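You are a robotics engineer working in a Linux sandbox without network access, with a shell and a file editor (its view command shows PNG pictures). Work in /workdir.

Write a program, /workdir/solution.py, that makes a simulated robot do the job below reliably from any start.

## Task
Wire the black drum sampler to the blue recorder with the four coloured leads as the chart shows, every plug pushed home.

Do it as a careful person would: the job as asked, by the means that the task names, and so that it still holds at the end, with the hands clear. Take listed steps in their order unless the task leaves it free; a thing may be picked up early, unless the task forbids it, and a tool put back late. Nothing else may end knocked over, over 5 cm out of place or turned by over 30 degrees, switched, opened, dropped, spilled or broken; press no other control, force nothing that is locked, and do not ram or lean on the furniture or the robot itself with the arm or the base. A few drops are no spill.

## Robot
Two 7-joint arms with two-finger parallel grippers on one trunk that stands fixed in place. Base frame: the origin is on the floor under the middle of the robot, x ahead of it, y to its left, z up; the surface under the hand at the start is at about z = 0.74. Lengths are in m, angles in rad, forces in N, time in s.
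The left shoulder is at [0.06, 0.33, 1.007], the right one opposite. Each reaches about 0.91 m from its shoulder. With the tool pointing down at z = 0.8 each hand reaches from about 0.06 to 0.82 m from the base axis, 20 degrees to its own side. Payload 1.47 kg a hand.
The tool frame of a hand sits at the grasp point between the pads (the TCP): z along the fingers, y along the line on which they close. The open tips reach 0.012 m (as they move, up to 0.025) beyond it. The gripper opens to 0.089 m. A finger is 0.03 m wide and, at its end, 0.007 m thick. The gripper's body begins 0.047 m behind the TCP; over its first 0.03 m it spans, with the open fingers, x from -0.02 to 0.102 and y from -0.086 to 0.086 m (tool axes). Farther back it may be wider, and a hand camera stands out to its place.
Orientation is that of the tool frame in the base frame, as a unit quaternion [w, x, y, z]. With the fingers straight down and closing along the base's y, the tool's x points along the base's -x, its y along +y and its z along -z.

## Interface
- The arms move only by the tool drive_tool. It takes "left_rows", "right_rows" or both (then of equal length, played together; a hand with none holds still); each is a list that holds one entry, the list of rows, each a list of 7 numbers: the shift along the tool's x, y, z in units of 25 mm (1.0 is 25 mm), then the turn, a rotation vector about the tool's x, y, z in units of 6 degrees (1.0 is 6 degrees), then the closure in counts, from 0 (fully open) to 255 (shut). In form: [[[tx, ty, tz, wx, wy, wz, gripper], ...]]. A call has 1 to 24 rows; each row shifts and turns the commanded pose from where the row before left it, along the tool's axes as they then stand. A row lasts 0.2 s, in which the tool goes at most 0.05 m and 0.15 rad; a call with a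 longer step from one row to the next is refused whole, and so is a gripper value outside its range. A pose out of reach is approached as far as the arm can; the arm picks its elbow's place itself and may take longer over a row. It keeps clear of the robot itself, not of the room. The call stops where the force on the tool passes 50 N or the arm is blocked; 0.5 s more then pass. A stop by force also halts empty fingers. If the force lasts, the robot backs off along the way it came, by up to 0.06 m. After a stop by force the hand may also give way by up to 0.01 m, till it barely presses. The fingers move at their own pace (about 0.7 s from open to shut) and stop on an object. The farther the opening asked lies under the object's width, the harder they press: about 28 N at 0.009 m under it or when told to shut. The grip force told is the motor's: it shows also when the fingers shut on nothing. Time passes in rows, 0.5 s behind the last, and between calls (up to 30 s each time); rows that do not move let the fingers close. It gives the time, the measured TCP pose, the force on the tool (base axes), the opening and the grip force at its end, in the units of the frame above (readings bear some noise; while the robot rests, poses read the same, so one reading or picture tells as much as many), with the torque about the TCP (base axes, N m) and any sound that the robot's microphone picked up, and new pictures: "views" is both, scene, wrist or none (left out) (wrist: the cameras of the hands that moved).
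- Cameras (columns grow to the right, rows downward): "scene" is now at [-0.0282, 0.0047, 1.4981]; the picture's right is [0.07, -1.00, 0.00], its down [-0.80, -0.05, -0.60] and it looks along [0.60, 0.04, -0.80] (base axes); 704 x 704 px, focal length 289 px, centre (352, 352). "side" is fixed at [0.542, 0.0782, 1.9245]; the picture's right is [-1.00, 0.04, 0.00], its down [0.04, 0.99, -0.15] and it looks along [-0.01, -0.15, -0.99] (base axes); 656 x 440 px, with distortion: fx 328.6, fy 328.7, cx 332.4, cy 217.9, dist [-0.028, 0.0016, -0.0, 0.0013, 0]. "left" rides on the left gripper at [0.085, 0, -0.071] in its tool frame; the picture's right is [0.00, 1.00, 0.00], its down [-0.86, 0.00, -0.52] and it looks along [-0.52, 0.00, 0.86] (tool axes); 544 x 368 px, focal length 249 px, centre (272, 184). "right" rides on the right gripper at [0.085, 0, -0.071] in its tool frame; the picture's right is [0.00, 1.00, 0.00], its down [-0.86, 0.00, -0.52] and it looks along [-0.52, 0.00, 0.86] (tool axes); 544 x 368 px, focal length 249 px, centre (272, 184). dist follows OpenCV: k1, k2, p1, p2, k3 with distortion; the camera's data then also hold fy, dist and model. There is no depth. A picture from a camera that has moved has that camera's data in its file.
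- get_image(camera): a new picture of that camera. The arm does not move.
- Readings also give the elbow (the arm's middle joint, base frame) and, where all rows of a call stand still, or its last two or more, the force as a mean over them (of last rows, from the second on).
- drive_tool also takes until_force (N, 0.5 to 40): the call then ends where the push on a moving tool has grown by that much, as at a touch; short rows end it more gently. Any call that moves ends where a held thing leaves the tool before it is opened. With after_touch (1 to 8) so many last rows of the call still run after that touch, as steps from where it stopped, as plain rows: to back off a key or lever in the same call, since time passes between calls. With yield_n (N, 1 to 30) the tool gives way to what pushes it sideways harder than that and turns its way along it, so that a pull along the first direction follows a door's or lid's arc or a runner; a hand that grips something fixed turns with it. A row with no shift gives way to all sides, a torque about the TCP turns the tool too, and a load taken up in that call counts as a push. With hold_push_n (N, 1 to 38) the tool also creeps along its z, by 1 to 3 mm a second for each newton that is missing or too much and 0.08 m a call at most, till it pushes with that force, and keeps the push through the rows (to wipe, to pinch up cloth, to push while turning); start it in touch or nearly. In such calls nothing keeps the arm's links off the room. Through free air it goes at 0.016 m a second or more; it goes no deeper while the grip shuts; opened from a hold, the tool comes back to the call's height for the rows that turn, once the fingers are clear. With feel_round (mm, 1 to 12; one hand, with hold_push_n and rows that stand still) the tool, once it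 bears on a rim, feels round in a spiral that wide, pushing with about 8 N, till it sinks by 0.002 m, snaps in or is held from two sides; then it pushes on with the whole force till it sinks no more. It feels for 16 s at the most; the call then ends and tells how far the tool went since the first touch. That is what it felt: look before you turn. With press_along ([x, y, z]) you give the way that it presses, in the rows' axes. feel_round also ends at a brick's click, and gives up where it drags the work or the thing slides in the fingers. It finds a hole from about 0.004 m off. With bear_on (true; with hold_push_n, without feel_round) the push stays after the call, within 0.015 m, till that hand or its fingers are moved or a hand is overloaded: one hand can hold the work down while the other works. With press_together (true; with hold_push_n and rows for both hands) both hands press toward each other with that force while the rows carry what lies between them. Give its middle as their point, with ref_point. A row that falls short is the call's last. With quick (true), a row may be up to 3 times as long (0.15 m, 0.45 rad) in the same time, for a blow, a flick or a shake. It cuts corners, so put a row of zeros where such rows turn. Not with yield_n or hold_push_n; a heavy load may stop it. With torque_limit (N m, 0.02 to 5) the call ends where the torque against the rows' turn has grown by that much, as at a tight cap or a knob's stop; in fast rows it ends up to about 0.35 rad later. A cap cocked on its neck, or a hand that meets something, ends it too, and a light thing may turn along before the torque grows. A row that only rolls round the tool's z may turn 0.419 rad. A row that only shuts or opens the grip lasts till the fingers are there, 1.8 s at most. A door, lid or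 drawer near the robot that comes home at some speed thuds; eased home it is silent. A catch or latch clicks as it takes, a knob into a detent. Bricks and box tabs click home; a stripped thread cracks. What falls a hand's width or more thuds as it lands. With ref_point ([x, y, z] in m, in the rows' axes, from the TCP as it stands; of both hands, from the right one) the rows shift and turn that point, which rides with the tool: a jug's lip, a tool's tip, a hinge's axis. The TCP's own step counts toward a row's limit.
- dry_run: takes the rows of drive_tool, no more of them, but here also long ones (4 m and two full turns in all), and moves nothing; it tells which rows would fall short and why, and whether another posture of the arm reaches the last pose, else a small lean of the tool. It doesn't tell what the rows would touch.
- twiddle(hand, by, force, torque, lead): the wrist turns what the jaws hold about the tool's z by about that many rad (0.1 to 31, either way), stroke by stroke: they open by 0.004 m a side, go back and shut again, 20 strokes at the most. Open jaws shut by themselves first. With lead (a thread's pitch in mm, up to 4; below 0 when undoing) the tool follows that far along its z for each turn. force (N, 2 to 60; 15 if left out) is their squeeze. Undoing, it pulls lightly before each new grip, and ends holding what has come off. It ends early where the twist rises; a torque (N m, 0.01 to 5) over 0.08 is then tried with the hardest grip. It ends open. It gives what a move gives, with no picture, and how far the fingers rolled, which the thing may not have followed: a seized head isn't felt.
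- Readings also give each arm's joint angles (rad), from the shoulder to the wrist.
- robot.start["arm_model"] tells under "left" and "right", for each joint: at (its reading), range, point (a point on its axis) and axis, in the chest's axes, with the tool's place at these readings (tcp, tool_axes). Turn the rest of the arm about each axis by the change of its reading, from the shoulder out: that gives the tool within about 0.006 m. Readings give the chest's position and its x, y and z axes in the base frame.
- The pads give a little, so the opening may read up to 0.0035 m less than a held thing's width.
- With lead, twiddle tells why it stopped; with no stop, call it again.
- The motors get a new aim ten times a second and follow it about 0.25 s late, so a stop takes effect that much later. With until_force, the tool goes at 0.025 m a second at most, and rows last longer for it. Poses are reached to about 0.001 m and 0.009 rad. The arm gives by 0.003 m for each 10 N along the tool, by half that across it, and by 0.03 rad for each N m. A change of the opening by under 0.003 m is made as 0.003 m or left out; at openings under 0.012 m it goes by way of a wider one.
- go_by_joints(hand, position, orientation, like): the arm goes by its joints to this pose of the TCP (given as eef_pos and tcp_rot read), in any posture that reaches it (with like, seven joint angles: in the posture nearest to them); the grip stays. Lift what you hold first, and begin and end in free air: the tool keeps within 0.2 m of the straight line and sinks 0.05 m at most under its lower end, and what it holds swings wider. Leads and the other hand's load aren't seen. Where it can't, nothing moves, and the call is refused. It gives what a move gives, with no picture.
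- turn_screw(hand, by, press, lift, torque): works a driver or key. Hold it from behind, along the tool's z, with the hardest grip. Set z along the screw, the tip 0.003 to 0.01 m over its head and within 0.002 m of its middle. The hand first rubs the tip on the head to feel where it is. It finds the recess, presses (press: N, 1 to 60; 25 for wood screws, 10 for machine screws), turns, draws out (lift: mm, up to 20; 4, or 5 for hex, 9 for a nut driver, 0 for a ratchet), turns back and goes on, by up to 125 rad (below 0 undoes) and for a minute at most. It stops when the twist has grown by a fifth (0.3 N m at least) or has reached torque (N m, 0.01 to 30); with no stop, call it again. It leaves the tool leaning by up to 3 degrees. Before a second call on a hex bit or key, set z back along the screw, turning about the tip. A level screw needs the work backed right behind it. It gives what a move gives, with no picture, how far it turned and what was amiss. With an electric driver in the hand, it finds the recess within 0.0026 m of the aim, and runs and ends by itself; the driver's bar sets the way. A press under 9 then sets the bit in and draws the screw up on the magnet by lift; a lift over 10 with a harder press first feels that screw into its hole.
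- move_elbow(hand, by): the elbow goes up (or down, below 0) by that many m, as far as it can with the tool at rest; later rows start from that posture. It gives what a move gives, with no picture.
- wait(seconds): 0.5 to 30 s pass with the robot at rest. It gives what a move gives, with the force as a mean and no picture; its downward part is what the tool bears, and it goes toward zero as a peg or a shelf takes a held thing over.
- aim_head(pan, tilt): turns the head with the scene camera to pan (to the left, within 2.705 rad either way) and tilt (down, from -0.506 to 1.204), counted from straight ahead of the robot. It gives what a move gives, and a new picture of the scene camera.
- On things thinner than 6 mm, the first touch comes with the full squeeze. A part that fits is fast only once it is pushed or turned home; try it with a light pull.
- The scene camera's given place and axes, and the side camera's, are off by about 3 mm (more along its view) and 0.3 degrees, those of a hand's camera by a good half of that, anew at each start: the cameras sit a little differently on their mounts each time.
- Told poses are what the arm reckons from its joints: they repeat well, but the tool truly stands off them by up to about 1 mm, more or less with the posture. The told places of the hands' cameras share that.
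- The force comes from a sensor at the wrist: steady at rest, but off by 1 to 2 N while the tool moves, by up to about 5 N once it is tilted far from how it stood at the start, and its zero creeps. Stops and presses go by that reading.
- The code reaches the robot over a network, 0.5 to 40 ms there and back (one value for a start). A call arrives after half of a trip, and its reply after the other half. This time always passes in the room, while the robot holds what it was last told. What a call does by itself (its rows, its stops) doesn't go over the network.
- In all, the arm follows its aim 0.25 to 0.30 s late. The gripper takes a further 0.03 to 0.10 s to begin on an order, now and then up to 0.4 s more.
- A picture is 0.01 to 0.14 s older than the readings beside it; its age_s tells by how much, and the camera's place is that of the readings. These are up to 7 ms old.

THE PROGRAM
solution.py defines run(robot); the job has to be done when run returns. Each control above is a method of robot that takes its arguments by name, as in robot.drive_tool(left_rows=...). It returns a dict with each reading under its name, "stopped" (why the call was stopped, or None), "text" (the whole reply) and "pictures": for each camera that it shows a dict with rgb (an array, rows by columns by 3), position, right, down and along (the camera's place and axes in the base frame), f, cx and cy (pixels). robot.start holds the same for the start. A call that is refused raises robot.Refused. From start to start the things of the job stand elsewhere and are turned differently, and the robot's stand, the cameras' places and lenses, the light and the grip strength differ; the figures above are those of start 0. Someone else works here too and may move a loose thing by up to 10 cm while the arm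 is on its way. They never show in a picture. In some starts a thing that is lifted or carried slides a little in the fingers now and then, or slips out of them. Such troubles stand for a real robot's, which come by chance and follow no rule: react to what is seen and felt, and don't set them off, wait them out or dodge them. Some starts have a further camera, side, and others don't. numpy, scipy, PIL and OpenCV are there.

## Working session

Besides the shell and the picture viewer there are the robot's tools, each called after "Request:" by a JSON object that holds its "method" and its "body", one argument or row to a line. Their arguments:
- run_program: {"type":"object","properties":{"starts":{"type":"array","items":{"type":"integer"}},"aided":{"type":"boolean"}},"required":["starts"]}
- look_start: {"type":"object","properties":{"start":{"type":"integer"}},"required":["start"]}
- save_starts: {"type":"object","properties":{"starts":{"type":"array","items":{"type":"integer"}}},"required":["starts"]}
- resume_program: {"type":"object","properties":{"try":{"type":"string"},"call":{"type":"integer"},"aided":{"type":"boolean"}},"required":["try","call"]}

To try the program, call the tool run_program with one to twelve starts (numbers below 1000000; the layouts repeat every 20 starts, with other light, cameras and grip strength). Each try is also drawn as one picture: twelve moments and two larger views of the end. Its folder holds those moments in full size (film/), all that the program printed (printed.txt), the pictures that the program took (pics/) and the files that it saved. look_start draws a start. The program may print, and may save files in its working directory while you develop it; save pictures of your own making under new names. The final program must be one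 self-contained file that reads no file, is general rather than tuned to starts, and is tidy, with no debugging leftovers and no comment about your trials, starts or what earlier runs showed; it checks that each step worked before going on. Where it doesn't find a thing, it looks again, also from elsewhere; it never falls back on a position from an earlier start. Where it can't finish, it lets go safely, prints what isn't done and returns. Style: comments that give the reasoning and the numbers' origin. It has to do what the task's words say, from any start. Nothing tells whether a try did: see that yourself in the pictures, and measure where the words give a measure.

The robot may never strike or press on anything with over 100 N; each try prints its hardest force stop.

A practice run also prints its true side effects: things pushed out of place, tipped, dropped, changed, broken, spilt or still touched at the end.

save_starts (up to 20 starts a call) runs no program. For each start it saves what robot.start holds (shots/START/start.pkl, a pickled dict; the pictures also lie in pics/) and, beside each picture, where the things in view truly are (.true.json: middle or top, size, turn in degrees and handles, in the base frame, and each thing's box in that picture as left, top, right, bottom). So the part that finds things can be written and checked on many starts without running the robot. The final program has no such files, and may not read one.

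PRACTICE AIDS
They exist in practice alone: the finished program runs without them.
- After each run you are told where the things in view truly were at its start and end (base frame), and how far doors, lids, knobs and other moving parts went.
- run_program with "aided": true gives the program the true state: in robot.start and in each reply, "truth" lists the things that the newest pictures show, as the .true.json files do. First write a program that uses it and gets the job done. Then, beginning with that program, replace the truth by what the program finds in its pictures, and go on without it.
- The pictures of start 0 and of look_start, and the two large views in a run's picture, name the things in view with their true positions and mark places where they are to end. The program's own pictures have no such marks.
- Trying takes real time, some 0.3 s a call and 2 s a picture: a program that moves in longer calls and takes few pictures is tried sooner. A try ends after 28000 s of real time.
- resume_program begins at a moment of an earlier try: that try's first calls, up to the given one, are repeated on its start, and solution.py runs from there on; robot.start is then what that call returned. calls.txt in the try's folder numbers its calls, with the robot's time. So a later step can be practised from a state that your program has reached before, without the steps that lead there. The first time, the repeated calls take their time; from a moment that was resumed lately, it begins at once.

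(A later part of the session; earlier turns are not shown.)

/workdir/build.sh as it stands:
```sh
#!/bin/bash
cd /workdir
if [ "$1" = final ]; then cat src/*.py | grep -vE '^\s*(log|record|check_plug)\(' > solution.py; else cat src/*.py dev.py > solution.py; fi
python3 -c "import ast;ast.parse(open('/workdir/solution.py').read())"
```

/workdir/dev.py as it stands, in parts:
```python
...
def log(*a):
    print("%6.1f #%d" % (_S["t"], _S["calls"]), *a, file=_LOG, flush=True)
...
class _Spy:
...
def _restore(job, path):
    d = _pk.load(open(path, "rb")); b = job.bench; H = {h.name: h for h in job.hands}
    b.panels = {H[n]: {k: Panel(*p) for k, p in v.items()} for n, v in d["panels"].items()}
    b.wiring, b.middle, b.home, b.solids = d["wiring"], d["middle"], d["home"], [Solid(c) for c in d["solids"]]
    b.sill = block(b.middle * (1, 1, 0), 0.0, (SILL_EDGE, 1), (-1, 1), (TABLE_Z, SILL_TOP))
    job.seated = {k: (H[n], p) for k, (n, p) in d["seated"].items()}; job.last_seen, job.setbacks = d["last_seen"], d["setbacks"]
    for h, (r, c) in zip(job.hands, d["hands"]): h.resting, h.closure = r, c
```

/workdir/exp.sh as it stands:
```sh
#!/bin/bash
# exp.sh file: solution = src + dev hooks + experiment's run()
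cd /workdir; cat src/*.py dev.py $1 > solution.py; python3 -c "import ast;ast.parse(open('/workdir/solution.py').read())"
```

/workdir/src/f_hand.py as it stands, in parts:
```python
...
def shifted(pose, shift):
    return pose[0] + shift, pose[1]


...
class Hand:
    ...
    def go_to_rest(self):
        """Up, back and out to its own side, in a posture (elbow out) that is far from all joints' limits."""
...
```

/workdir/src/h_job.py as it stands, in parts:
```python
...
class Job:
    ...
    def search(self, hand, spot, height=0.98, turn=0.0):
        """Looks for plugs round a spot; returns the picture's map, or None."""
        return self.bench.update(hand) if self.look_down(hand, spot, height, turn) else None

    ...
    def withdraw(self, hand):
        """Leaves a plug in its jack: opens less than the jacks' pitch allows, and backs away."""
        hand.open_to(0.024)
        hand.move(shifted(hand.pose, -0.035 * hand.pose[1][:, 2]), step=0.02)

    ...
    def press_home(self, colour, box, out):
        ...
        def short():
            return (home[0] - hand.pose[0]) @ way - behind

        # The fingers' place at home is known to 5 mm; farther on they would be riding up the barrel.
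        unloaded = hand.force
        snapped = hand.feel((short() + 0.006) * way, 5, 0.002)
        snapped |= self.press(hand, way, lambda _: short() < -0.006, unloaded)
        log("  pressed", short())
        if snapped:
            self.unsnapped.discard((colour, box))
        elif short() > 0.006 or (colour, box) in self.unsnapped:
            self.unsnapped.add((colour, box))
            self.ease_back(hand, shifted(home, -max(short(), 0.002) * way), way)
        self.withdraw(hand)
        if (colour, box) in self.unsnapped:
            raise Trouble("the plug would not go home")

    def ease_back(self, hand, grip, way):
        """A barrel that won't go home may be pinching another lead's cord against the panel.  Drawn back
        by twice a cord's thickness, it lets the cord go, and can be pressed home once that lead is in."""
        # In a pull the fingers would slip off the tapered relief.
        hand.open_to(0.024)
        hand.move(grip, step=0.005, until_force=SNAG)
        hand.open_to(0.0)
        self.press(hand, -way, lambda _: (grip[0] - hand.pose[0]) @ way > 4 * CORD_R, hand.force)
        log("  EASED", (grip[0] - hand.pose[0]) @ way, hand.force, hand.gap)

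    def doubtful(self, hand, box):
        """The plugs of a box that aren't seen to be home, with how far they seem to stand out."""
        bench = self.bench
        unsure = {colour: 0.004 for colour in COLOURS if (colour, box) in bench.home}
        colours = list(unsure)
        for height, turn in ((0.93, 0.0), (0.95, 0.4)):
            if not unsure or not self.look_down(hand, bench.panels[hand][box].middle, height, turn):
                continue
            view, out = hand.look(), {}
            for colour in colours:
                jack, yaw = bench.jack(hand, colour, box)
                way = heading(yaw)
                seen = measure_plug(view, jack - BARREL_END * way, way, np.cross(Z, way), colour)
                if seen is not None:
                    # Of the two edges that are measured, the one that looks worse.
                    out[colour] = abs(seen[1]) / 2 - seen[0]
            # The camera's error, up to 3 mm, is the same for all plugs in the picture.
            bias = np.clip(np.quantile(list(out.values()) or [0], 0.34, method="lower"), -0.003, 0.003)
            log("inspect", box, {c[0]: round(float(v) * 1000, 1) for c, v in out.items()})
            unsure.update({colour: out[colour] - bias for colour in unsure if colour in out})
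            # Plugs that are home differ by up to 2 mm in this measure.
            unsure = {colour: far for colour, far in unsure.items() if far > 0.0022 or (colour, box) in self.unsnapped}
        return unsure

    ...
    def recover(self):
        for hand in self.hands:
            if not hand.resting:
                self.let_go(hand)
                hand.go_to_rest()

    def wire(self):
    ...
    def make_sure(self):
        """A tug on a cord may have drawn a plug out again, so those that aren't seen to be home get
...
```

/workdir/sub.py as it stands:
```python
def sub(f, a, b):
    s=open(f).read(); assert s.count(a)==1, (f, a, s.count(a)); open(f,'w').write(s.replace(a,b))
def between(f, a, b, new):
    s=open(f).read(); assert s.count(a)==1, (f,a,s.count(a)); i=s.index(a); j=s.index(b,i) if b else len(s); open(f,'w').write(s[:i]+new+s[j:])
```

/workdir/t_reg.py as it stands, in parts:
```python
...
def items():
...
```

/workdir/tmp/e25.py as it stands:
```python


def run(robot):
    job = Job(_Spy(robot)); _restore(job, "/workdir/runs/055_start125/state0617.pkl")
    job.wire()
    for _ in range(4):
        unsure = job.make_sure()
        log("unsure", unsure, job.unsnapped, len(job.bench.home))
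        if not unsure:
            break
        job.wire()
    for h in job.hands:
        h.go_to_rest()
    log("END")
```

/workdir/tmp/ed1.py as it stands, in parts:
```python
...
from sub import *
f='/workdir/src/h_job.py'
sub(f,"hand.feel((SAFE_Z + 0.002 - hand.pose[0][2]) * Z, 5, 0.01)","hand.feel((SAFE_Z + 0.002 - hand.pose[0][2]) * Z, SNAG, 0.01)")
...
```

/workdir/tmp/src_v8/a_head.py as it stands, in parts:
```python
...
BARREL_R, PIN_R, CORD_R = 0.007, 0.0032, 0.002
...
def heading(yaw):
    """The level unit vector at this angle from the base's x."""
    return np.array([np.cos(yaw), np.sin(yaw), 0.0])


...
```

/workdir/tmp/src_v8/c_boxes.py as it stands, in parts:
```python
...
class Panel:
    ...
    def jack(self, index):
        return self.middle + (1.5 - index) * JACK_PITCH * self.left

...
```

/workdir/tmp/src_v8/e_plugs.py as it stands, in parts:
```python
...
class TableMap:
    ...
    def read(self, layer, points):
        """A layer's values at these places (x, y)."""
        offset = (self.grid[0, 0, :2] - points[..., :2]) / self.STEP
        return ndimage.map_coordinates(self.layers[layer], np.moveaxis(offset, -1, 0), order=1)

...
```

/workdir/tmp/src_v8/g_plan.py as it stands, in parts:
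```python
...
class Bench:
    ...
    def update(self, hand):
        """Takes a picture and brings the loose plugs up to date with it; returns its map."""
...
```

View /workdir/tmp/v.png

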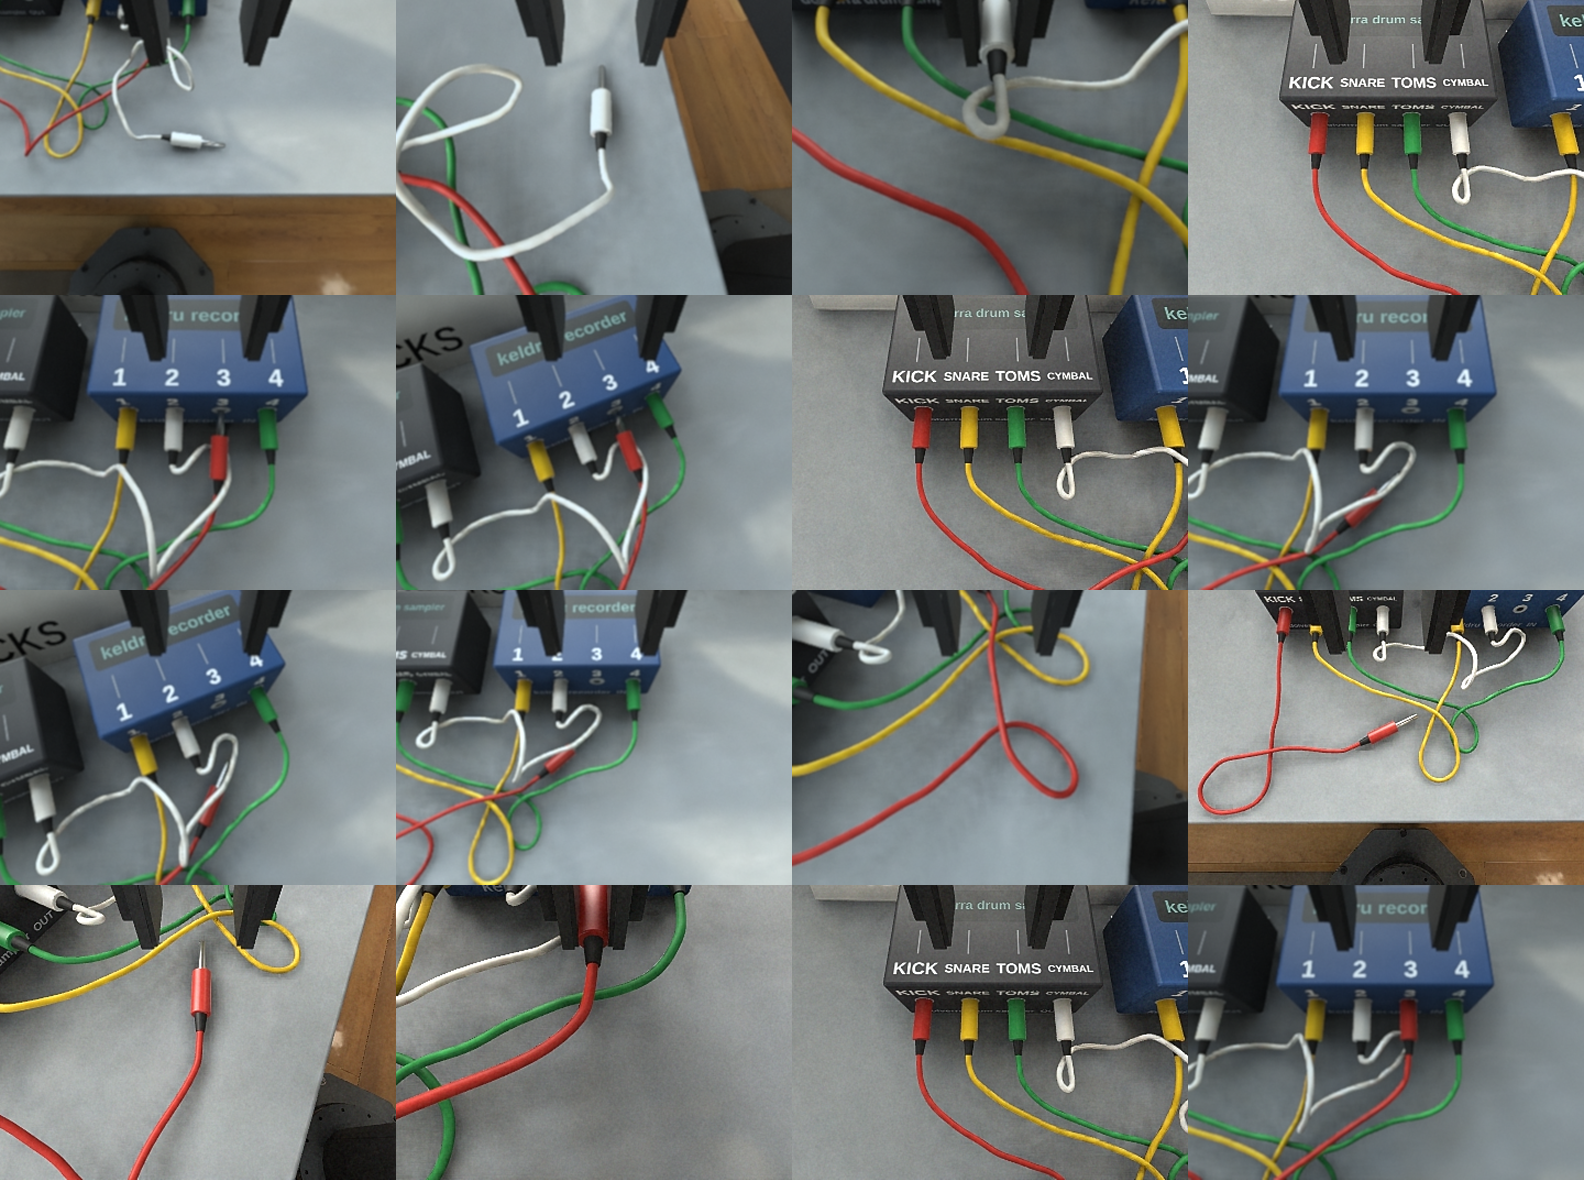

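```bash
cd /workdir && python3 - <<'E'
import glob,re,numpy as np
vals=[];neg=[]
for f in sorted(glob.glob('runs/0[2-5]*/log.txt')):
    for l in open(f):
        m=re.search(r'inspect (\w+) (\{.*\})',l)
        if m:
            d=eval(m.group(2))
            if not d: continue
            b=np.clip(np.quantile(list(d.values()),0.34,method='lower'),-3,3)
            for k,v in d.items():
                vals.append(v-b)
                if v-b<-1.8: neg.append((f.split('/')[1],k,round(float(v-b),1)))
vals=np.array(vals); print(len(vals),np.percentile(vals,[0,1,5,25,50,75,95,99,100]).round(1)); print(neg)
E
```

```text
701 [-7.1 -1.7 -0.9  0.   0.   0.3  1.3  4.4  9.3]
[('025_start58', 'r', -2.1), ('045_start107', 'w', -6.1), ('058_start125', 'r', -7.1), ('058_start125', 'r', -5.7)]
```

```bash
cd /workdir && python3 - <<'E'
import glob,re,numpy as np
out=[]
for f in sorted(glob.glob('runs/0[2-5]*/log.txt')):
    L=open(f).read().split('\n')
    for i,l in enumerate(L):
        m=re.search(r'pressed (\S+)',l)
        if m and 'snap' not in L[i-1]: out.append((f.split('/')[1][:3],round(float(m.group(1))*1000,1)))
print(out)
import sys; sys.path.insert(0,'/workdir')
from sub import *
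sub('src/h_job.py','''        elif short() > 0.006 or (colour, box) in self.unsnapped:''','''        elif abs(short()) > 0.006 or (colour, box) in self.unsnapped:''')
sub('src/h_job.py','''        by twice a cord's thickness, it lets the cord go, and can be pressed home once that lead is in."""''','''        by a cord's thickness, it lets the cord go, and can be pressed home once that lead is in."""''')
sub('src/h_job.py','''@ way > 4 * CORD_R, hand.force)''','''@ way > 2 * CORD_R, hand.force)''')
sub('src/h_job.py','''            unsure.update({colour: out[colour] - bias for colour in unsure if colour in out})
            # Plugs that are home differ by up to 2 mm in this measure.
''','''            # Plugs that are home differ by up to 2 mm in this measure; one that seems deeper is not seen aright.
            unsure.update({colour: abs(out[colour] - bias) for colour in unsure if colour in out})
''')
E
./exp.sh tmp/e25.py
```

```text
[('020', 0.9), ('033', 11.2), ('033', 11.5), ('055', 3.1), ('056', 4.3), ('056', 3.7), ('056', 3.6), ('056', 3.6), ('057', 3.3), ('057', 3.4), ('057', 4.0), ('058', 4.5), ('058', -6.9)]
```

Request:
{"method": "resume_program", "body": {
  "try": "055_start125",
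  "call": 617,
  "aided": true
}}

```text
start 125: the program ran to its end; ended at 1125 s after 98 calls; force stops 0; side effects: none; picture: runs/059_start125/film.png
truly, at the start (base frame, m): red lead middle [0.535, 0.355, 0.743]; red plug middle [0.666, 0.422, 0.747], turned -74.0 degrees; red plug middle [0.682, 0.368, 0.747], turned -74.0 degrees; yellow lead middle [0.465, -0.303, 0.744]; yellow plug middle [0.604, -0.242, 0.747], turned -76.0 degrees; yellow plug middle [0.607, -0.299, 0.747], turned -75.0 degrees; green lead middle [0.361, 0.278, 0.743]; green plug middle [0.502, 0.319, 0.747], turned -81.0 degrees; green plug middle [0.508, 0.261, 0.747], turned -86.0 degrees; white lead middle [0.396, -0.378, 0.743]; white plug middle [0.534, -0.36, 0.747], turned -97.0 degrees; white plug middle [0.546, -0.412, 0.747], turned -95.0 degrees
truly, at the end (base frame, m): red lead middle [0.429, 0.021, 0.774]; red plug middle [0.533, -0.125, 0.785], turned -90.0 degrees; red plug middle [0.533, 0.165, 0.785], turned -90.0 degrees; yellow lead middle [0.424, 0.01, 0.76]; yellow plug middle [0.533, -0.045, 0.785], turned -90.0 degrees; yellow plug middle [0.533, 0.125, 0.785], turned -90.0 degrees; green lead middle [0.441, -0.045, 0.762]; green plug middle [0.533, -0.165, 0.785], turned -90.0 degrees; green plug middle [0.533, 0.085, 0.785], turned -90.0 degrees; white lead middle [0.459, -0.052, 0.775]; white plug middle [0.533, 0.045, 0.785], turned 90.0 degrees; white plug middle [0.532, -0.085, 0.785], turned -90.0 degrees; black pickup middle [0.416, -0.66, 0.755], turned -90.0 degrees; pickup ring middle [0.526, -0.66, 0.744], turned -90.0 degrees; gold pickup middle [0.416, -0.75, 0.755], turned -90.0 degrees; pickup ring middle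 [0.526, -0.75, 0.744], turned -90.0 degrees
```

Request:
{"method": "resume_program", "body": {
  "try": "055_start125",
  "call": 617,
  "aided": true
}}

```text
start 125: the program ran to its end; ended at 1170 s after 121 calls; force stops 0; side effects: none; picture: runs/060_start125/film.png
truly, at the start (base frame, m): red lead middle [0.535, 0.355, 0.743]; red plug middle [0.666, 0.422, 0.747], turned -74.0 degrees; red plug middle [0.682, 0.368, 0.747], turned -74.0 degrees; yellow lead middle [0.465, -0.303, 0.744]; yellow plug middle [0.604, -0.242, 0.747], turned -76.0 degrees; yellow plug middle [0.607, -0.299, 0.747], turned -75.0 degrees; green lead middle [0.361, 0.278, 0.743]; green plug middle [0.502, 0.319, 0.747], turned -81.0 degrees; green plug middle [0.508, 0.261, 0.747], turned -86.0 degrees; white lead middle [0.396, -0.378, 0.743]; white plug middle [0.534, -0.36, 0.747], turned -97.0 degrees; white plug middle [0.546, -0.412, 0.747], turned -95.0 degrees
truly, at the end (base frame, m): red lead middle [0.429, 0.021, 0.775]; red plug middle [0.533, -0.125, 0.785], turned -90.0 degrees; red plug middle [0.533, 0.165, 0.785], turned -90.0 degrees; yellow lead middle [0.424, 0.01, 0.759]; yellow plug middle [0.533, -0.045, 0.785], turned -90.0 degrees; yellow plug middle [0.533, 0.125, 0.785], turned -90.0 degrees; green lead middle [0.438, -0.044, 0.76]; green plug middle [0.533, -0.165, 0.785], turned -90.0 degrees; green plug middle [0.533, 0.085, 0.785], turned -90.0 degrees; white lead middle [0.46, -0.05, 0.774]; white plug middle [0.533, 0.045, 0.785], turned 90.0 degrees; white plug middle [0.532, -0.085, 0.785], turned -90.0 degrees; black pickup middle [0.416, -0.66, 0.755], turned -90.0 degrees; pickup ring middle [0.526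, -0.66, 0.744], turned -90.0 degrees; gold pickup middle [0.416, -0.75, 0.755], turned -90.0 degrees; pickup ring middle [0.526, -0.75, 0.744], turned -90.0 degrees
```

```bash
cd /workdir; r=$(ls runs | tail -1); grep -v "push " runs/$r/log.txt | grep -v "seen-true\|clutter\|felt table\| gap 0.013\|ready true\|correction" | cut -c1-130 | tail -40
```

```text
   0.0 #0 /workdir/runs/060_start125
 965.1 #5 red recorder Insertion in 0.045 left at [0.001 0.39 ] 0.39 skew 0 pitch 0 along 0.024 0.0
 979.0 #14   gap 0.014
1013.4 #20   aim [0.7 0.7 1.4] [ 0.  -0.3 -2.2]
1031.2 #37    > drive_tool heard: snap
1032.5 #38   pushed True 26.9
1043.9 #47 white sampler Draw dr 0.045 right at [-0.184 -0.183] -2.85 skew 3.14 pitch 0 along -0.032 
1058.6 #57   draw gap 0.0032
1063.6 #58   drawn False 0.0032 expect [-0.146 -0.172]
1078.5 #67 white sampler Insertion in 0.045 right at [-0.158 -0.174] -2.57 skew 0.2 pitch 0 along 0.024 0.0
1098.0 #79   gap 0.014
1116.5 #86   aim [-4.3 -4.4 -3.4] [-0.   0.7 -3.8]
1125.5 #94   FEEL ROUND 6.8
1135.6 #95    > STOP stopped in row 4 (right hand): it sank and bears again, or is held from two sides; the commanded pose is now 
1135.6 #95   sunk to 17.1
1144.5 #104    > drive_tool heard: snap
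1145.8 #105   pushed True 31.7
1157.0 #113 inspect sampler {'r': 0.3, 'y': 0.5, 'g': 0.3, 'w': -1.0}
1165.6 #119 inspect recorder {'r': 1.6, 'y': 1.6, 'g': 1.8, 'w': 1.6}
1165.6 #119 unsure [] set() 8
1170.1 #121 END
```

```bash
cd /workdir && ls runs/057_start125/state*; grep -n "1080.6\|1079\.\|1081\." runs/057_start125/calls.txt; grep -n "def press_home" -A52 src/h_job.py | sed -n 24,70p
```

```text
runs/057_start125/state0000.pkl
runs/057_start125/state0098.pkl
697:697 1079.4 s drive_tool
698:698 1080.6 s drive_tool
699:699 1081.6 s drive_tool
449-            raise Trouble("the plug has come out of its jack")
450-
451-        def short():
452-            return (home[0] - hand.pose[0]) @ way - behind
453-
454-        # The fingers' place at home is known to 5 mm; farther on they would be riding up the barrel.
455-        unloaded = hand.force
456-        snapped = hand.feel((short() + 0.006) * way, 5, 0.002)
457-        snapped |= self.press(hand, way, lambda _: short() < -0.006, unloaded)
458-        log("  pressed", short())
459-        if snapped:
460-            self.unsnapped.discard((colour, box))
461-        elif abs(short()) > 0.006 or (colour, box) in self.unsnapped:
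462-            self.unsnapped.add((colour, box))
463-            self.ease_back(hand, shifted(home, -max(short(), 0.002) * way), way)
464-        self.withdraw(hand)
465-        if (colour, box) in self.unsnapped:
466-            raise Trouble("the plug would not go home")
467-
468-    def ease_back(self, hand, grip, way):
469-        """A barrel that won't go home may be pinching another lead's cord against the panel.  Drawn back
470-        by a cord's thickness, it lets the cord go, and can be pressed home once that lead is in."""
471-        # In a pull the fingers would slip off the tapered relief.
472-        hand.open_to(0.024)
473-        hand.move(grip, step=0.005, until_force=SNAG)
474-        hand.open_to(0.0)
475-        self.press(hand, -way, lambda _: (grip[0] - hand.pose[0]) @ way > 2 * CORD_R, hand.force)
476-        log("  EASED", (grip[0] - hand.pose[0]) @ way, hand.force, hand.gap)
477-
478-    def doubtful(self, hand, box):
```

```bash
cd /workdir && cat > tmp/e26.py <<'E'


def run(robot):
    job = Job(_Spy(robot)); _restore(job, "/workdir/runs/057_start125/state0098.pkl")
    hand, home = job.seated["red", "recorder"]
    hand.resting, hand.closure = False, 255
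    way = heading(job.bench.jack(hand, "red", "recorder")[1])
    job.unsnapped.add(("red", "recorder"))
    job.ease_back(hand, shifted(home, -0.0033 * way), way)
    job.withdraw(hand)
    job.recover()
    job.wire()
    for _ in range(4):
        unsure = job.make_sure()
        log("unsure", unsure, job.unsnapped, len(job.bench.home))
        if not unsure:
            break
        job.wire()
    for h in job.hands:
        h.go_to_rest()
    log("END")
E
./exp.sh tmp/e26.py
```

```text
(no output)
```

Request:
{"method": "resume_program", "body": {
  "try": "057_start125",
  "call": 698,
  "aided": true
}}

```text
start 125: the program ran to its end; ended at 1218 s after 93 calls; force stops 0; side effects: none; picture: runs/061_start125/film.png
truly, at the start (base frame, m): red lead middle [0.535, 0.355, 0.743]; red plug middle [0.666, 0.422, 0.747], turned -74.0 degrees; red plug middle [0.682, 0.368, 0.747], turned -74.0 degrees; yellow lead middle [0.465, -0.303, 0.744]; yellow plug middle [0.604, -0.242, 0.747], turned -76.0 degrees; yellow plug middle [0.607, -0.299, 0.747], turned -75.0 degrees; green lead middle [0.361, 0.278, 0.743]; green plug middle [0.502, 0.319, 0.747], turned -81.0 degrees; green plug middle [0.508, 0.261, 0.747], turned -86.0 degrees; white lead middle [0.396, -0.378, 0.743]; white plug middle [0.534, -0.36, 0.747], turned -97.0 degrees; white plug middle [0.546, -0.412, 0.747], turned -95.0 degrees
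truly, at the end (base frame, m): red lead middle [0.431, 0.021, 0.775]; red plug middle [0.533, -0.125, 0.785], turned -89.0 degrees; red plug middle [0.533, 0.165, 0.785], turned -90.0 degrees; yellow lead middle [0.424, 0.01, 0.76]; yellow plug middle [0.533, -0.045, 0.785], turned -90.0 degrees; yellow plug middle [0.533, 0.125, 0.785], turned -90.0 degrees; green lead middle [0.44, -0.044, 0.762]; green plug middle [0.533, -0.165, 0.785], turned -90.0 degrees; green plug middle [0.533, 0.085, 0.785], turned -90.0 degrees; white lead middle [0.466, -0.056, 0.773]; white plug middle [0.533, 0.045, 0.785], turned 90.0 degrees; white plug middle [0.532, -0.085, 0.785], turned -90.0 degrees; black pickup middle [0.416, -0.66, 0.755], turned -90.0 degrees; pickup ring middle [0.526, -0.66, 0.744], turned -90.0 degrees; gold pickup middle [0.416, -0.75, 0.755], turned -90.0 degrees; pickup ring middle [0.526, -0.75, 0.744], turned -90.0 degrees
```

```bash
cd /workdir; r=$(ls runs | tail -1); head -16 runs/$r/log.txt | cut -c1-120; grep -v "push " runs/$r/log.txt | grep -v "seen-true\|clutter\|felt table\| gap 0.013\|ready true\|correction" | cut -c1-130 | tail -40
```

```text
   0.0 #0 /workdir/runs/061_start125
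1086.3 #3       push 0.0 [0. 0. 0.] [ 515.  -124.5  803.9]
1087.3 #4       push 5.7 [ 0.  -4.3 -0.1] [ 515.  -124.4  803.9]
1088.3 #5       push 10.5 [ 0. -5.  0.] [ 515.  -124.4  803.9]
1089.2 #6       push 13.8 [ 0.  -3.4  0. ] [ 514.7 -124.5  803.8]
1090.2 #7       push 18.0 [ 0.  -3.8 -0.2] [ 514.3 -124.6  803.7]
1091.2 #8       push 19.6 [ 0.  -3.3  0. ] [ 513.9 -124.6  803.7]
1092.2 #9       push 22.0 [ 0.  -2.3 -0.1] [ 512.3 -124.6  803.4]
1093.4 #10       push 13.7 [-0.   3.8  0. ] [ 511.7 -125.1  803.5]
1094.6 #11       push 7.1 [-0.   5.5  0. ] [ 511.7 -125.2  803.7]
1095.8 #12   EASED 0.004801961490063001 [-1.3  3.3  0.6] 0.0136
1111.5 #23 white sampler Insertion in 0.045 right at [-0.181 -0.178] -2.66 skew 0.4 pitch 0 along 0.024 0.0
1117.1 #25   seen-true along 5.7 across -0.5 z -1.0 yaw -179.9 tilt 82 score 0.94
1117.1 #25   clutter 0.0 0.0
1129.0 #33   felt table at 0.2 True
1131.0 #35   gap 0.0136
   0.0 #0 /workdir/runs/061_start125
1095.8 #12   EASED 0.004801961490063001 [-1.3  3.3  0.6] 0.0136
1111.5 #23 white sampler Insertion in 0.045 right at [-0.181 -0.178] -2.66 skew 0.4 pitch 0 along 0.024 0.0
1150.0 #42   aim [-6.2 -6.2 -2.9] [-0.   1.  -3.5]
1150.0 #42   LEVEL 7.6
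1165.0 #55    > drive_tool heard: snap
1166.4 #56   pushed True 32.1
1177.4 #64 inspect sampler {'r': 0.4, 'y': 0.4, 'g': 0.4, 'w': -0.8}
1185.9 #70 inspect recorder {'r': 8.0, 'y': 1.7, 'g': 1.7, 'w': 0.0}
1187.8 #73 inspect recorder {'r': 8.4, 'y': 2.1, 'g': 2.8, 'w': 0.7}
1201.3 #80   PRESS HOME red recorder 0.006350000000000008 gap 0.0084
1209.5 #88    > drive_tool heard: snap
1210.8 #89   pressed 0.0027014727632756093
1212.8 #91 unsure [] set() 8
1217.9 #93 END
```

```bash
cd /workdir && rm -rf tmp/src_v9 && cp -r src tmp/src_v9 && ./build.sh final && md5sum solution.py && wc -l solution.py && awk 'length>120{print FILENAME": "FNR}' solution.py; grep -nE "log\(|record\(|check_plug|open\(|pickle|truth|aided|start [0-9]|run [0-9]" solution.py; python3 - <<'E'
import ast,builtins,re
src=open('/workdir/solution.py').read(); t=ast.parse(src)
defs=set(); uses=set(); attrs=set()
for n in ast.walk(t):
    if isinstance(n,(ast.FunctionDef,ast.ClassDef)): defs.add(n.name)
    elif isinstance(n,ast.Name): (defs if isinstance(n.ctx,ast.Store) else uses).add(n.id)
    elif isinstance(n,ast.arg): defs.add(n.arg)
    elif isinstance(n,ast.Attribute): attrs.add(n.attr)
    elif isinstance(n,(ast.Import,ast.ImportFrom)):
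        for a in n.names: defs.add(a.asname or a.name)
    elif isinstance(n,ast.ExceptHandler) and n.name: defs.add(n.name)
print('undefined',uses-defs-set(dir(builtins))); print('unused',defs-uses-attrs)
E
cp solution.py tmp/final_c.py; cat src/b_view.py src/c_boxes.py
```

```text
79a7a0ff87d909a4bba6c1272140f74e  solution.py
1734 solution.py
96:        tint = np.log(pixels / pixels[:, 1:2])
619:    paint = np.log(paint + 0.1 * np.percentile(paint, 90) + 5)
undefined set()
unused {'_box', '__init__', '_'}
# ---------------------------------------------------------------------------------------------
# Pictures

class View:
    """A picture with its camera's place, white-balanced on the grey table."""

    def __init__(self, picture):
        self.position = np.array(picture["position"], float)
        self.axes = np.array([picture[k] for k in ("right", "down", "along")], float)
        self.f = picture["f"]
        self.centre = np.array([picture["cx"], picture["cy"]]) - 0.5
        self.rgb = picture["rgb"].astype(np.float32)
        burnt = self.rgb >= 250
        self.rgb /= self._cast()
        # A channel at the camera's limit is truly at least as bright as the others.
        self.rgb = np.where(burnt, self.rgb.max(-1, keepdims=True), self.rgb)
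        self.burnt = ramp(picture["rgb"].min(-1).astype(np.float32), 242, 250)

    def _cast(self):
        """The commonest tint among the well-lit pixels: that of the table, walls and chart."""
        pixels = cv2.blur(self.rgb, (5, 5))[::4, ::4].reshape(-1, 3) + 1
        pixels = pixels[(pixels[:, 1] > 0.7 * np.median(pixels[:, 1])) & (pixels.max(1) < 250)]
        if len(pixels) == 0:
            return np.ones(3, np.float32)
        tint = np.log(pixels / pixels[:, 1:2])
        middle = np.zeros(3)
        for reach in (0.45, 0.25, 0.15):
            near = np.linalg.norm(tint - middle, axis=1) < reach
            if near.any():
                middle = np.median(tint[near], axis=0)
        return np.exp(middle).astype(np.float32)

    def project(self, points):
        local = (np.asarray(points) - self.position) @ self.axes.T
        return self.centre + self.f * local[..., :2] / np.maximum(local[..., 2:], 1e-3)

    def on_level(self, pixels, z):
        """Where the rays of these pixels meet the level plane at z."""
        flat = (np.asarray(pixels, float) - self.centre) / self.f
        rays = flat @ self.axes[:2] + self.axes[2]
        return self.position + rays * (z - self.position[2]) / rays[..., 2:]

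    def sees(self, points):
        pixels = self.project(points)
        return np.all((pixels > 1) & (pixels < np.array(self.rgb.shape[1::-1]) - 2), axis=-1)

    def sample(self, points, image=None):
        """The colours seen at these points (any array of them), or the values of a like image there."""
        image = self.rgb if image is None else image
        pixels = self.project(points).astype(np.float32)
        grid = pixels if pixels.ndim == 3 else pixels.reshape(1, -1, 2)
        values = cv2.remap(image, grid, None, cv2.INTER_LINEAR, borderMode=cv2.BORDER_REPLICATE)
        return values.reshape(pixels.shape[:-1] + image.shape[2:])


def plane_grid(middle, across, down, width, height, step):
    """Points of a rectangle in space, as the rows and columns of a straightened picture."""
    u = np.arange(-width / 2, width / 2 + step / 2, step)
    v = np.arange(-height / 2, height / 2 + step / 2, step)
    return middle + u[None, :, None] * across + v[:, None, None] * down


def disc(size):
    return cv2.getStructuringElement(cv2.MORPH_ELLIPSE, (size, size))


def tints(rgb):
    """How red, yellow, green and blue each colour is: about 0 for grey, 0.3 to 0.7 for a lead."""
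    red, green, blue = np.moveaxis(rgb, -1, 0) / (rgb.max(-1) + 12.0)
    return {"red": red - green - np.abs(green - blue),
            "yellow": green - blue - 1.5 * np.maximum(np.abs(red - green - 0.135) - 0.135, 0.0),
            "green": green - np.maximum(red, blue),
            "blue": blue - red}


# ---------------------------------------------------------------------------------------------
# The two boxes and the chart

class Panel:
    """A box's front with its row of four jacks, numbered from the left."""

    def __init__(self, x, y, z, yaw):
        self.middle = np.array([x, y, z])
        self.yaw = yaw
        self.left = heading(yaw + np.pi / 2)

    def jack(self, index):
        return self.middle + (1.5 - index) * JACK_PITCH * self.left

    def jacks(self):
        return np.array([self.jack(i) for i in range(4)])


def find_recorder(view):
    """The middle of the recorder's front, to a few cm, from its blue; None if it isn't seen."""
    step = 0.003
    grid = plane_grid(np.array([0.62, 0.0, JACK_Z]), -Y, -X, 1.3, 0.7, step)
    blue = ((tints(view.sample(grid))["blue"] > 0.27) & view.sees(grid)).astype(np.uint8)
    # Closing joins what lettering and glare cut apart.
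    blue = cv2.morphologyEx(blue, cv2.MORPH_OPEN, np.ones((2, 2)))
    blue = cv2.morphologyEx(blue, cv2.MORPH_CLOSE, np.ones((7, 7)))
    _, _, stats, _ = cv2.connectedComponentsWithStats(blue)
    for column, row, width, height, area in sorted(stats[1:].tolist(), key=lambda s: -s[4]):
        if 0.7 < width * step / BOX_WIDTH < 1.5 and area * step ** 2 > 0.004:
            # The blob's near edge is the box's foot, which lies lower than the plane of the grid.
            foot = view.project(grid[row + height - 1, column + width // 2])
            return view.on_level(foot, TABLE_Z) + (JACK_Z - TABLE_Z) * Z
    return None


def ring_shape(radius):
    """The brightness of a jack's ring at these distances from its middle."""
    ring = ramp(radius, HOLE_R - 0.001, HOLE_R + 0.001) * ramp(radius, RING_R + 0.001, RING_R - 0.001)
    return ring.astype(np.float32)


def ring_match(grey, step):
    """Correlation of a straightened picture of a panel with a jack's ring, at every pixel."""
    half = int(round(1.3 * RING_R / step))
    ring = ring_shape(np.hypot(*np.mgrid[-half:half + 1, -half:half + 1]) * step)
    return np.pad(cv2.matchTemplate(grey, ring, cv2.TM_CCOEFF_NORMED), half, constant_values=-1)


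def peak_point(score, grid, row, column):
    """The point in space of a peak of the score, between the pixels (top of a parabola)."""
    point = grid[row, column].copy()
    for dr, dc in ((1, 0), (0, 1)):
        before, here, after = (score[row + k * dr, column + k * dc] for k in (-1, 0, 1))
        shift = 0.5 * (before - after) / min(before - 2 * here + after, -1e-6)
        point += np.clip(shift, -1, 1) * (grid[row + dr, column + dc] - grid[row, column])
    return point


def find_jack_rows(view, about):
    """The pixels of each whole row of four jacks near this point, by the box's name."""
    step = 0.0005
    grid = plane_grid(about, -Y, -Z, 0.56, 0.11, step)
    score = ring_match(view.sample(grid).mean(-1), step)
    peaks = (score == ndimage.maximum_filter(score, 21)) & (score > 0.55) & view.sees(grid)
    pixels = np.array([view.project(peak_point(score, grid, r, c)) for r, c in zip(*np.nonzero(peaks))])
    quality = score[peaks]
    if len(pixels) < 4:
        return {}
    # At the jacks' height, a true row is straight and has the jacks' pitch; letters don't.
    points = view.on_level(pixels, JACK_Z)
    rows = {}
    for first, last in itertools.permutations(range(len(points)), 2):
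        span = points[first] - points[last]
        if abs(np.linalg.norm(span) - 3 * JACK_PITCH) > 0.005 or span[1] < 2.6 * JACK_PITCH:
            continue
        expected = points[first] - np.outer(np.arange(4) / 3, span)
        distance = np.linalg.norm(expected[:, None] - points[None], axis=-1)
        if distance.min(1).max() > 0.004:
            continue
        members = distance.argmin(1)
        paint = np.median(view.sample((expected[1:] + expected[:-1]) / 2), axis=0)
        name = "recorder" if tints(paint)["blue"] > 0.27 else "sampler"
        if name not in rows or quality[members].mean() > rows[name][0]:
            rows[name] = quality[members].mean(), pixels[members]
    return {name: row[1] for name, row in rows.items()}


def fit_panel(sightings):
    """The panel that explains these (view, four pixels) pairs best."""
    def misfit(pose):
        jacks = Panel(*pose).jacks()
        errors = [(view.project(jacks) - pixels).ravel() for view, pixels in sightings]
        # The known height steadies the depth: 2 mm (the camera's error) counts as half a pixel.
        return np.append(np.concatenate(errors), (pose[2] - JACK_Z) / 0.004)

    view, pixels = sightings[0]
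    start = np.append(view.on_level(pixels, JACK_Z).mean(0), 0.0)
    return Panel(*least_squares(misfit, start, x_scale=[0.001, 0.001, 0.001, 0.01]).x)


def glyph(ink):
    """The writing in a patch of ink strengths, cut out and stretched to one size; or None."""
    labels, count = ndimage.label(ink > 0.45 * np.percentile(ink, 98))
    sizes = np.bincount(labels.ravel())
    sizes[0] = 0
    if count == 0:
        return None
    rows, columns = np.nonzero(sizes[labels] > 0.12 * sizes.max())
    cut = ink[rows.min():rows.max() + 1, columns.min():columns.max() + 1].astype(np.float32)
    cut = cv2.GaussianBlur(cv2.resize(cut, (64, 24), interpolation=cv2.INTER_AREA), (0, 0), 1.5)
    cut -= cut.mean()
    return cut / (np.linalg.norm(cut) + 1e-9)


def panel_labels(view, panel):
    """The white writing over each of the four jacks."""
    labels = []
    for jack in panel.jacks():
        grid = plane_grid(jack + 0.0205 * Z, -panel.left, -Z, JACK_PITCH - 0.001, 0.019, 0.0004)
        grey = view.sample(grid).mean(-1)
        labels.append(glyph(grey - np.percentile(grey, 25)))
    return labels


def match_writing(on_chart, on_panel):
    """For each text of the chart the jack with the same text; None unless that is clear."""
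    if any(g is None for g in on_chart + on_panel):
        return None
    likeness = np.array([[np.sum(a * b) for b in on_panel] for a in on_chart])
    totals = sorted((likeness[range(4), order].sum(), order) for order in itertools.permutations(range(4)))
    (second, _), (best, order) = totals[-2:]
    return order if best > 1.4 and best - second > 0.2 else None


def read_chart(view, about, labels):
    """Reads the chart that stands near this point.

    Each row has the name of a sampler jack, a bar in a lead's colour and the number of a
    recorder jack.  Names and numbers are told by their likeness to the writing on the panels.
    Returns ({colour: {box: jack index}}, middle of the bars), or None.
    """
    step = 0.001
    up = Z * np.cos(CHART_LEAN) + X * np.sin(CHART_LEAN)
    grid = plane_grid(about, -Y, -up, 0.76, 0.36, step)
    rgb = view.sample(grid)
    tint = tints(rgb)
    bars = {}
    for colour in COLOURS[:3]:
        _, _, stats, _ = cv2.connectedComponentsWithStats((tint[colour] > 0.2).astype(np.uint8))
        fitting = [s for s in stats[1:] if 0.13 < s[2] * step < 0.3 and s[3] * step < 0.05]
        if not fitting:
            return None
        column, row, width, height, _ = max(fitting, key=lambda s: s[4])
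        bars[colour] = column, column + width, row + height / 2
    left, right, _ = np.median(list(bars.values()), axis=0)
    length = right - left
    grey = rgb.mean(-1).astype(np.float32)
    ink = 1 - grey / (cv2.morphologyEx(grey, cv2.MORPH_CLOSE, np.ones((21, 21))) + 1)

    def strip(row, pitch, start, end):
        """The ink of a row between two places that are counted in bar lengths from the bar's left."""
        return ink[max(int(row - 0.48 * pitch), 0):int(row + 0.48 * pitch),
                   max(int(left + start * length), 0):int(left + end * length)]

    # The white bar is only outlined.  It is the row that fills a gap between the coloured ones,
    # or else the neighbouring row that has a number.
    levels = sorted(bar[2] for bar in bars.values())
    pitch = np.diff(levels).min()
    free = [row for row in (levels[0] - pitch, levels[0] + pitch, levels[1] + pitch, levels[2] + pitch)
            if np.abs(row - np.array(levels)).min() > 0.5 * pitch and pitch < row < len(ink) - pitch]
    if not free:
        return None
    rows = {colour: bar[2] for colour, bar in bars.items()}
    rows["white"] = max(free, key=lambda row: (strip(row, pitch, 1.05, 1.3) > 0.3).any(1).sum())
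    names = match_writing([glyph(strip(rows[c], 0.8 * pitch, -0.62, -0.03)) for c in COLOURS], labels["sampler"])
    numbers = match_writing([glyph(strip(rows[c], pitch, 1.05, 1.27)) for c in COLOURS], labels["recorder"])
    if names is None or numbers is None:
        return None
    wiring = {c: {"sampler": names[i], "recorder": numbers[i]} for i, c in enumerate(COLOURS)}
    # The bars' true length tells how far along the ray the chart stands.
    seen = grid[int(np.mean(list(rows.values()))), int(left + length / 2)]
    return wiring, view.position + (seen - view.position) * BAR_LENGTH / (length * step)
```

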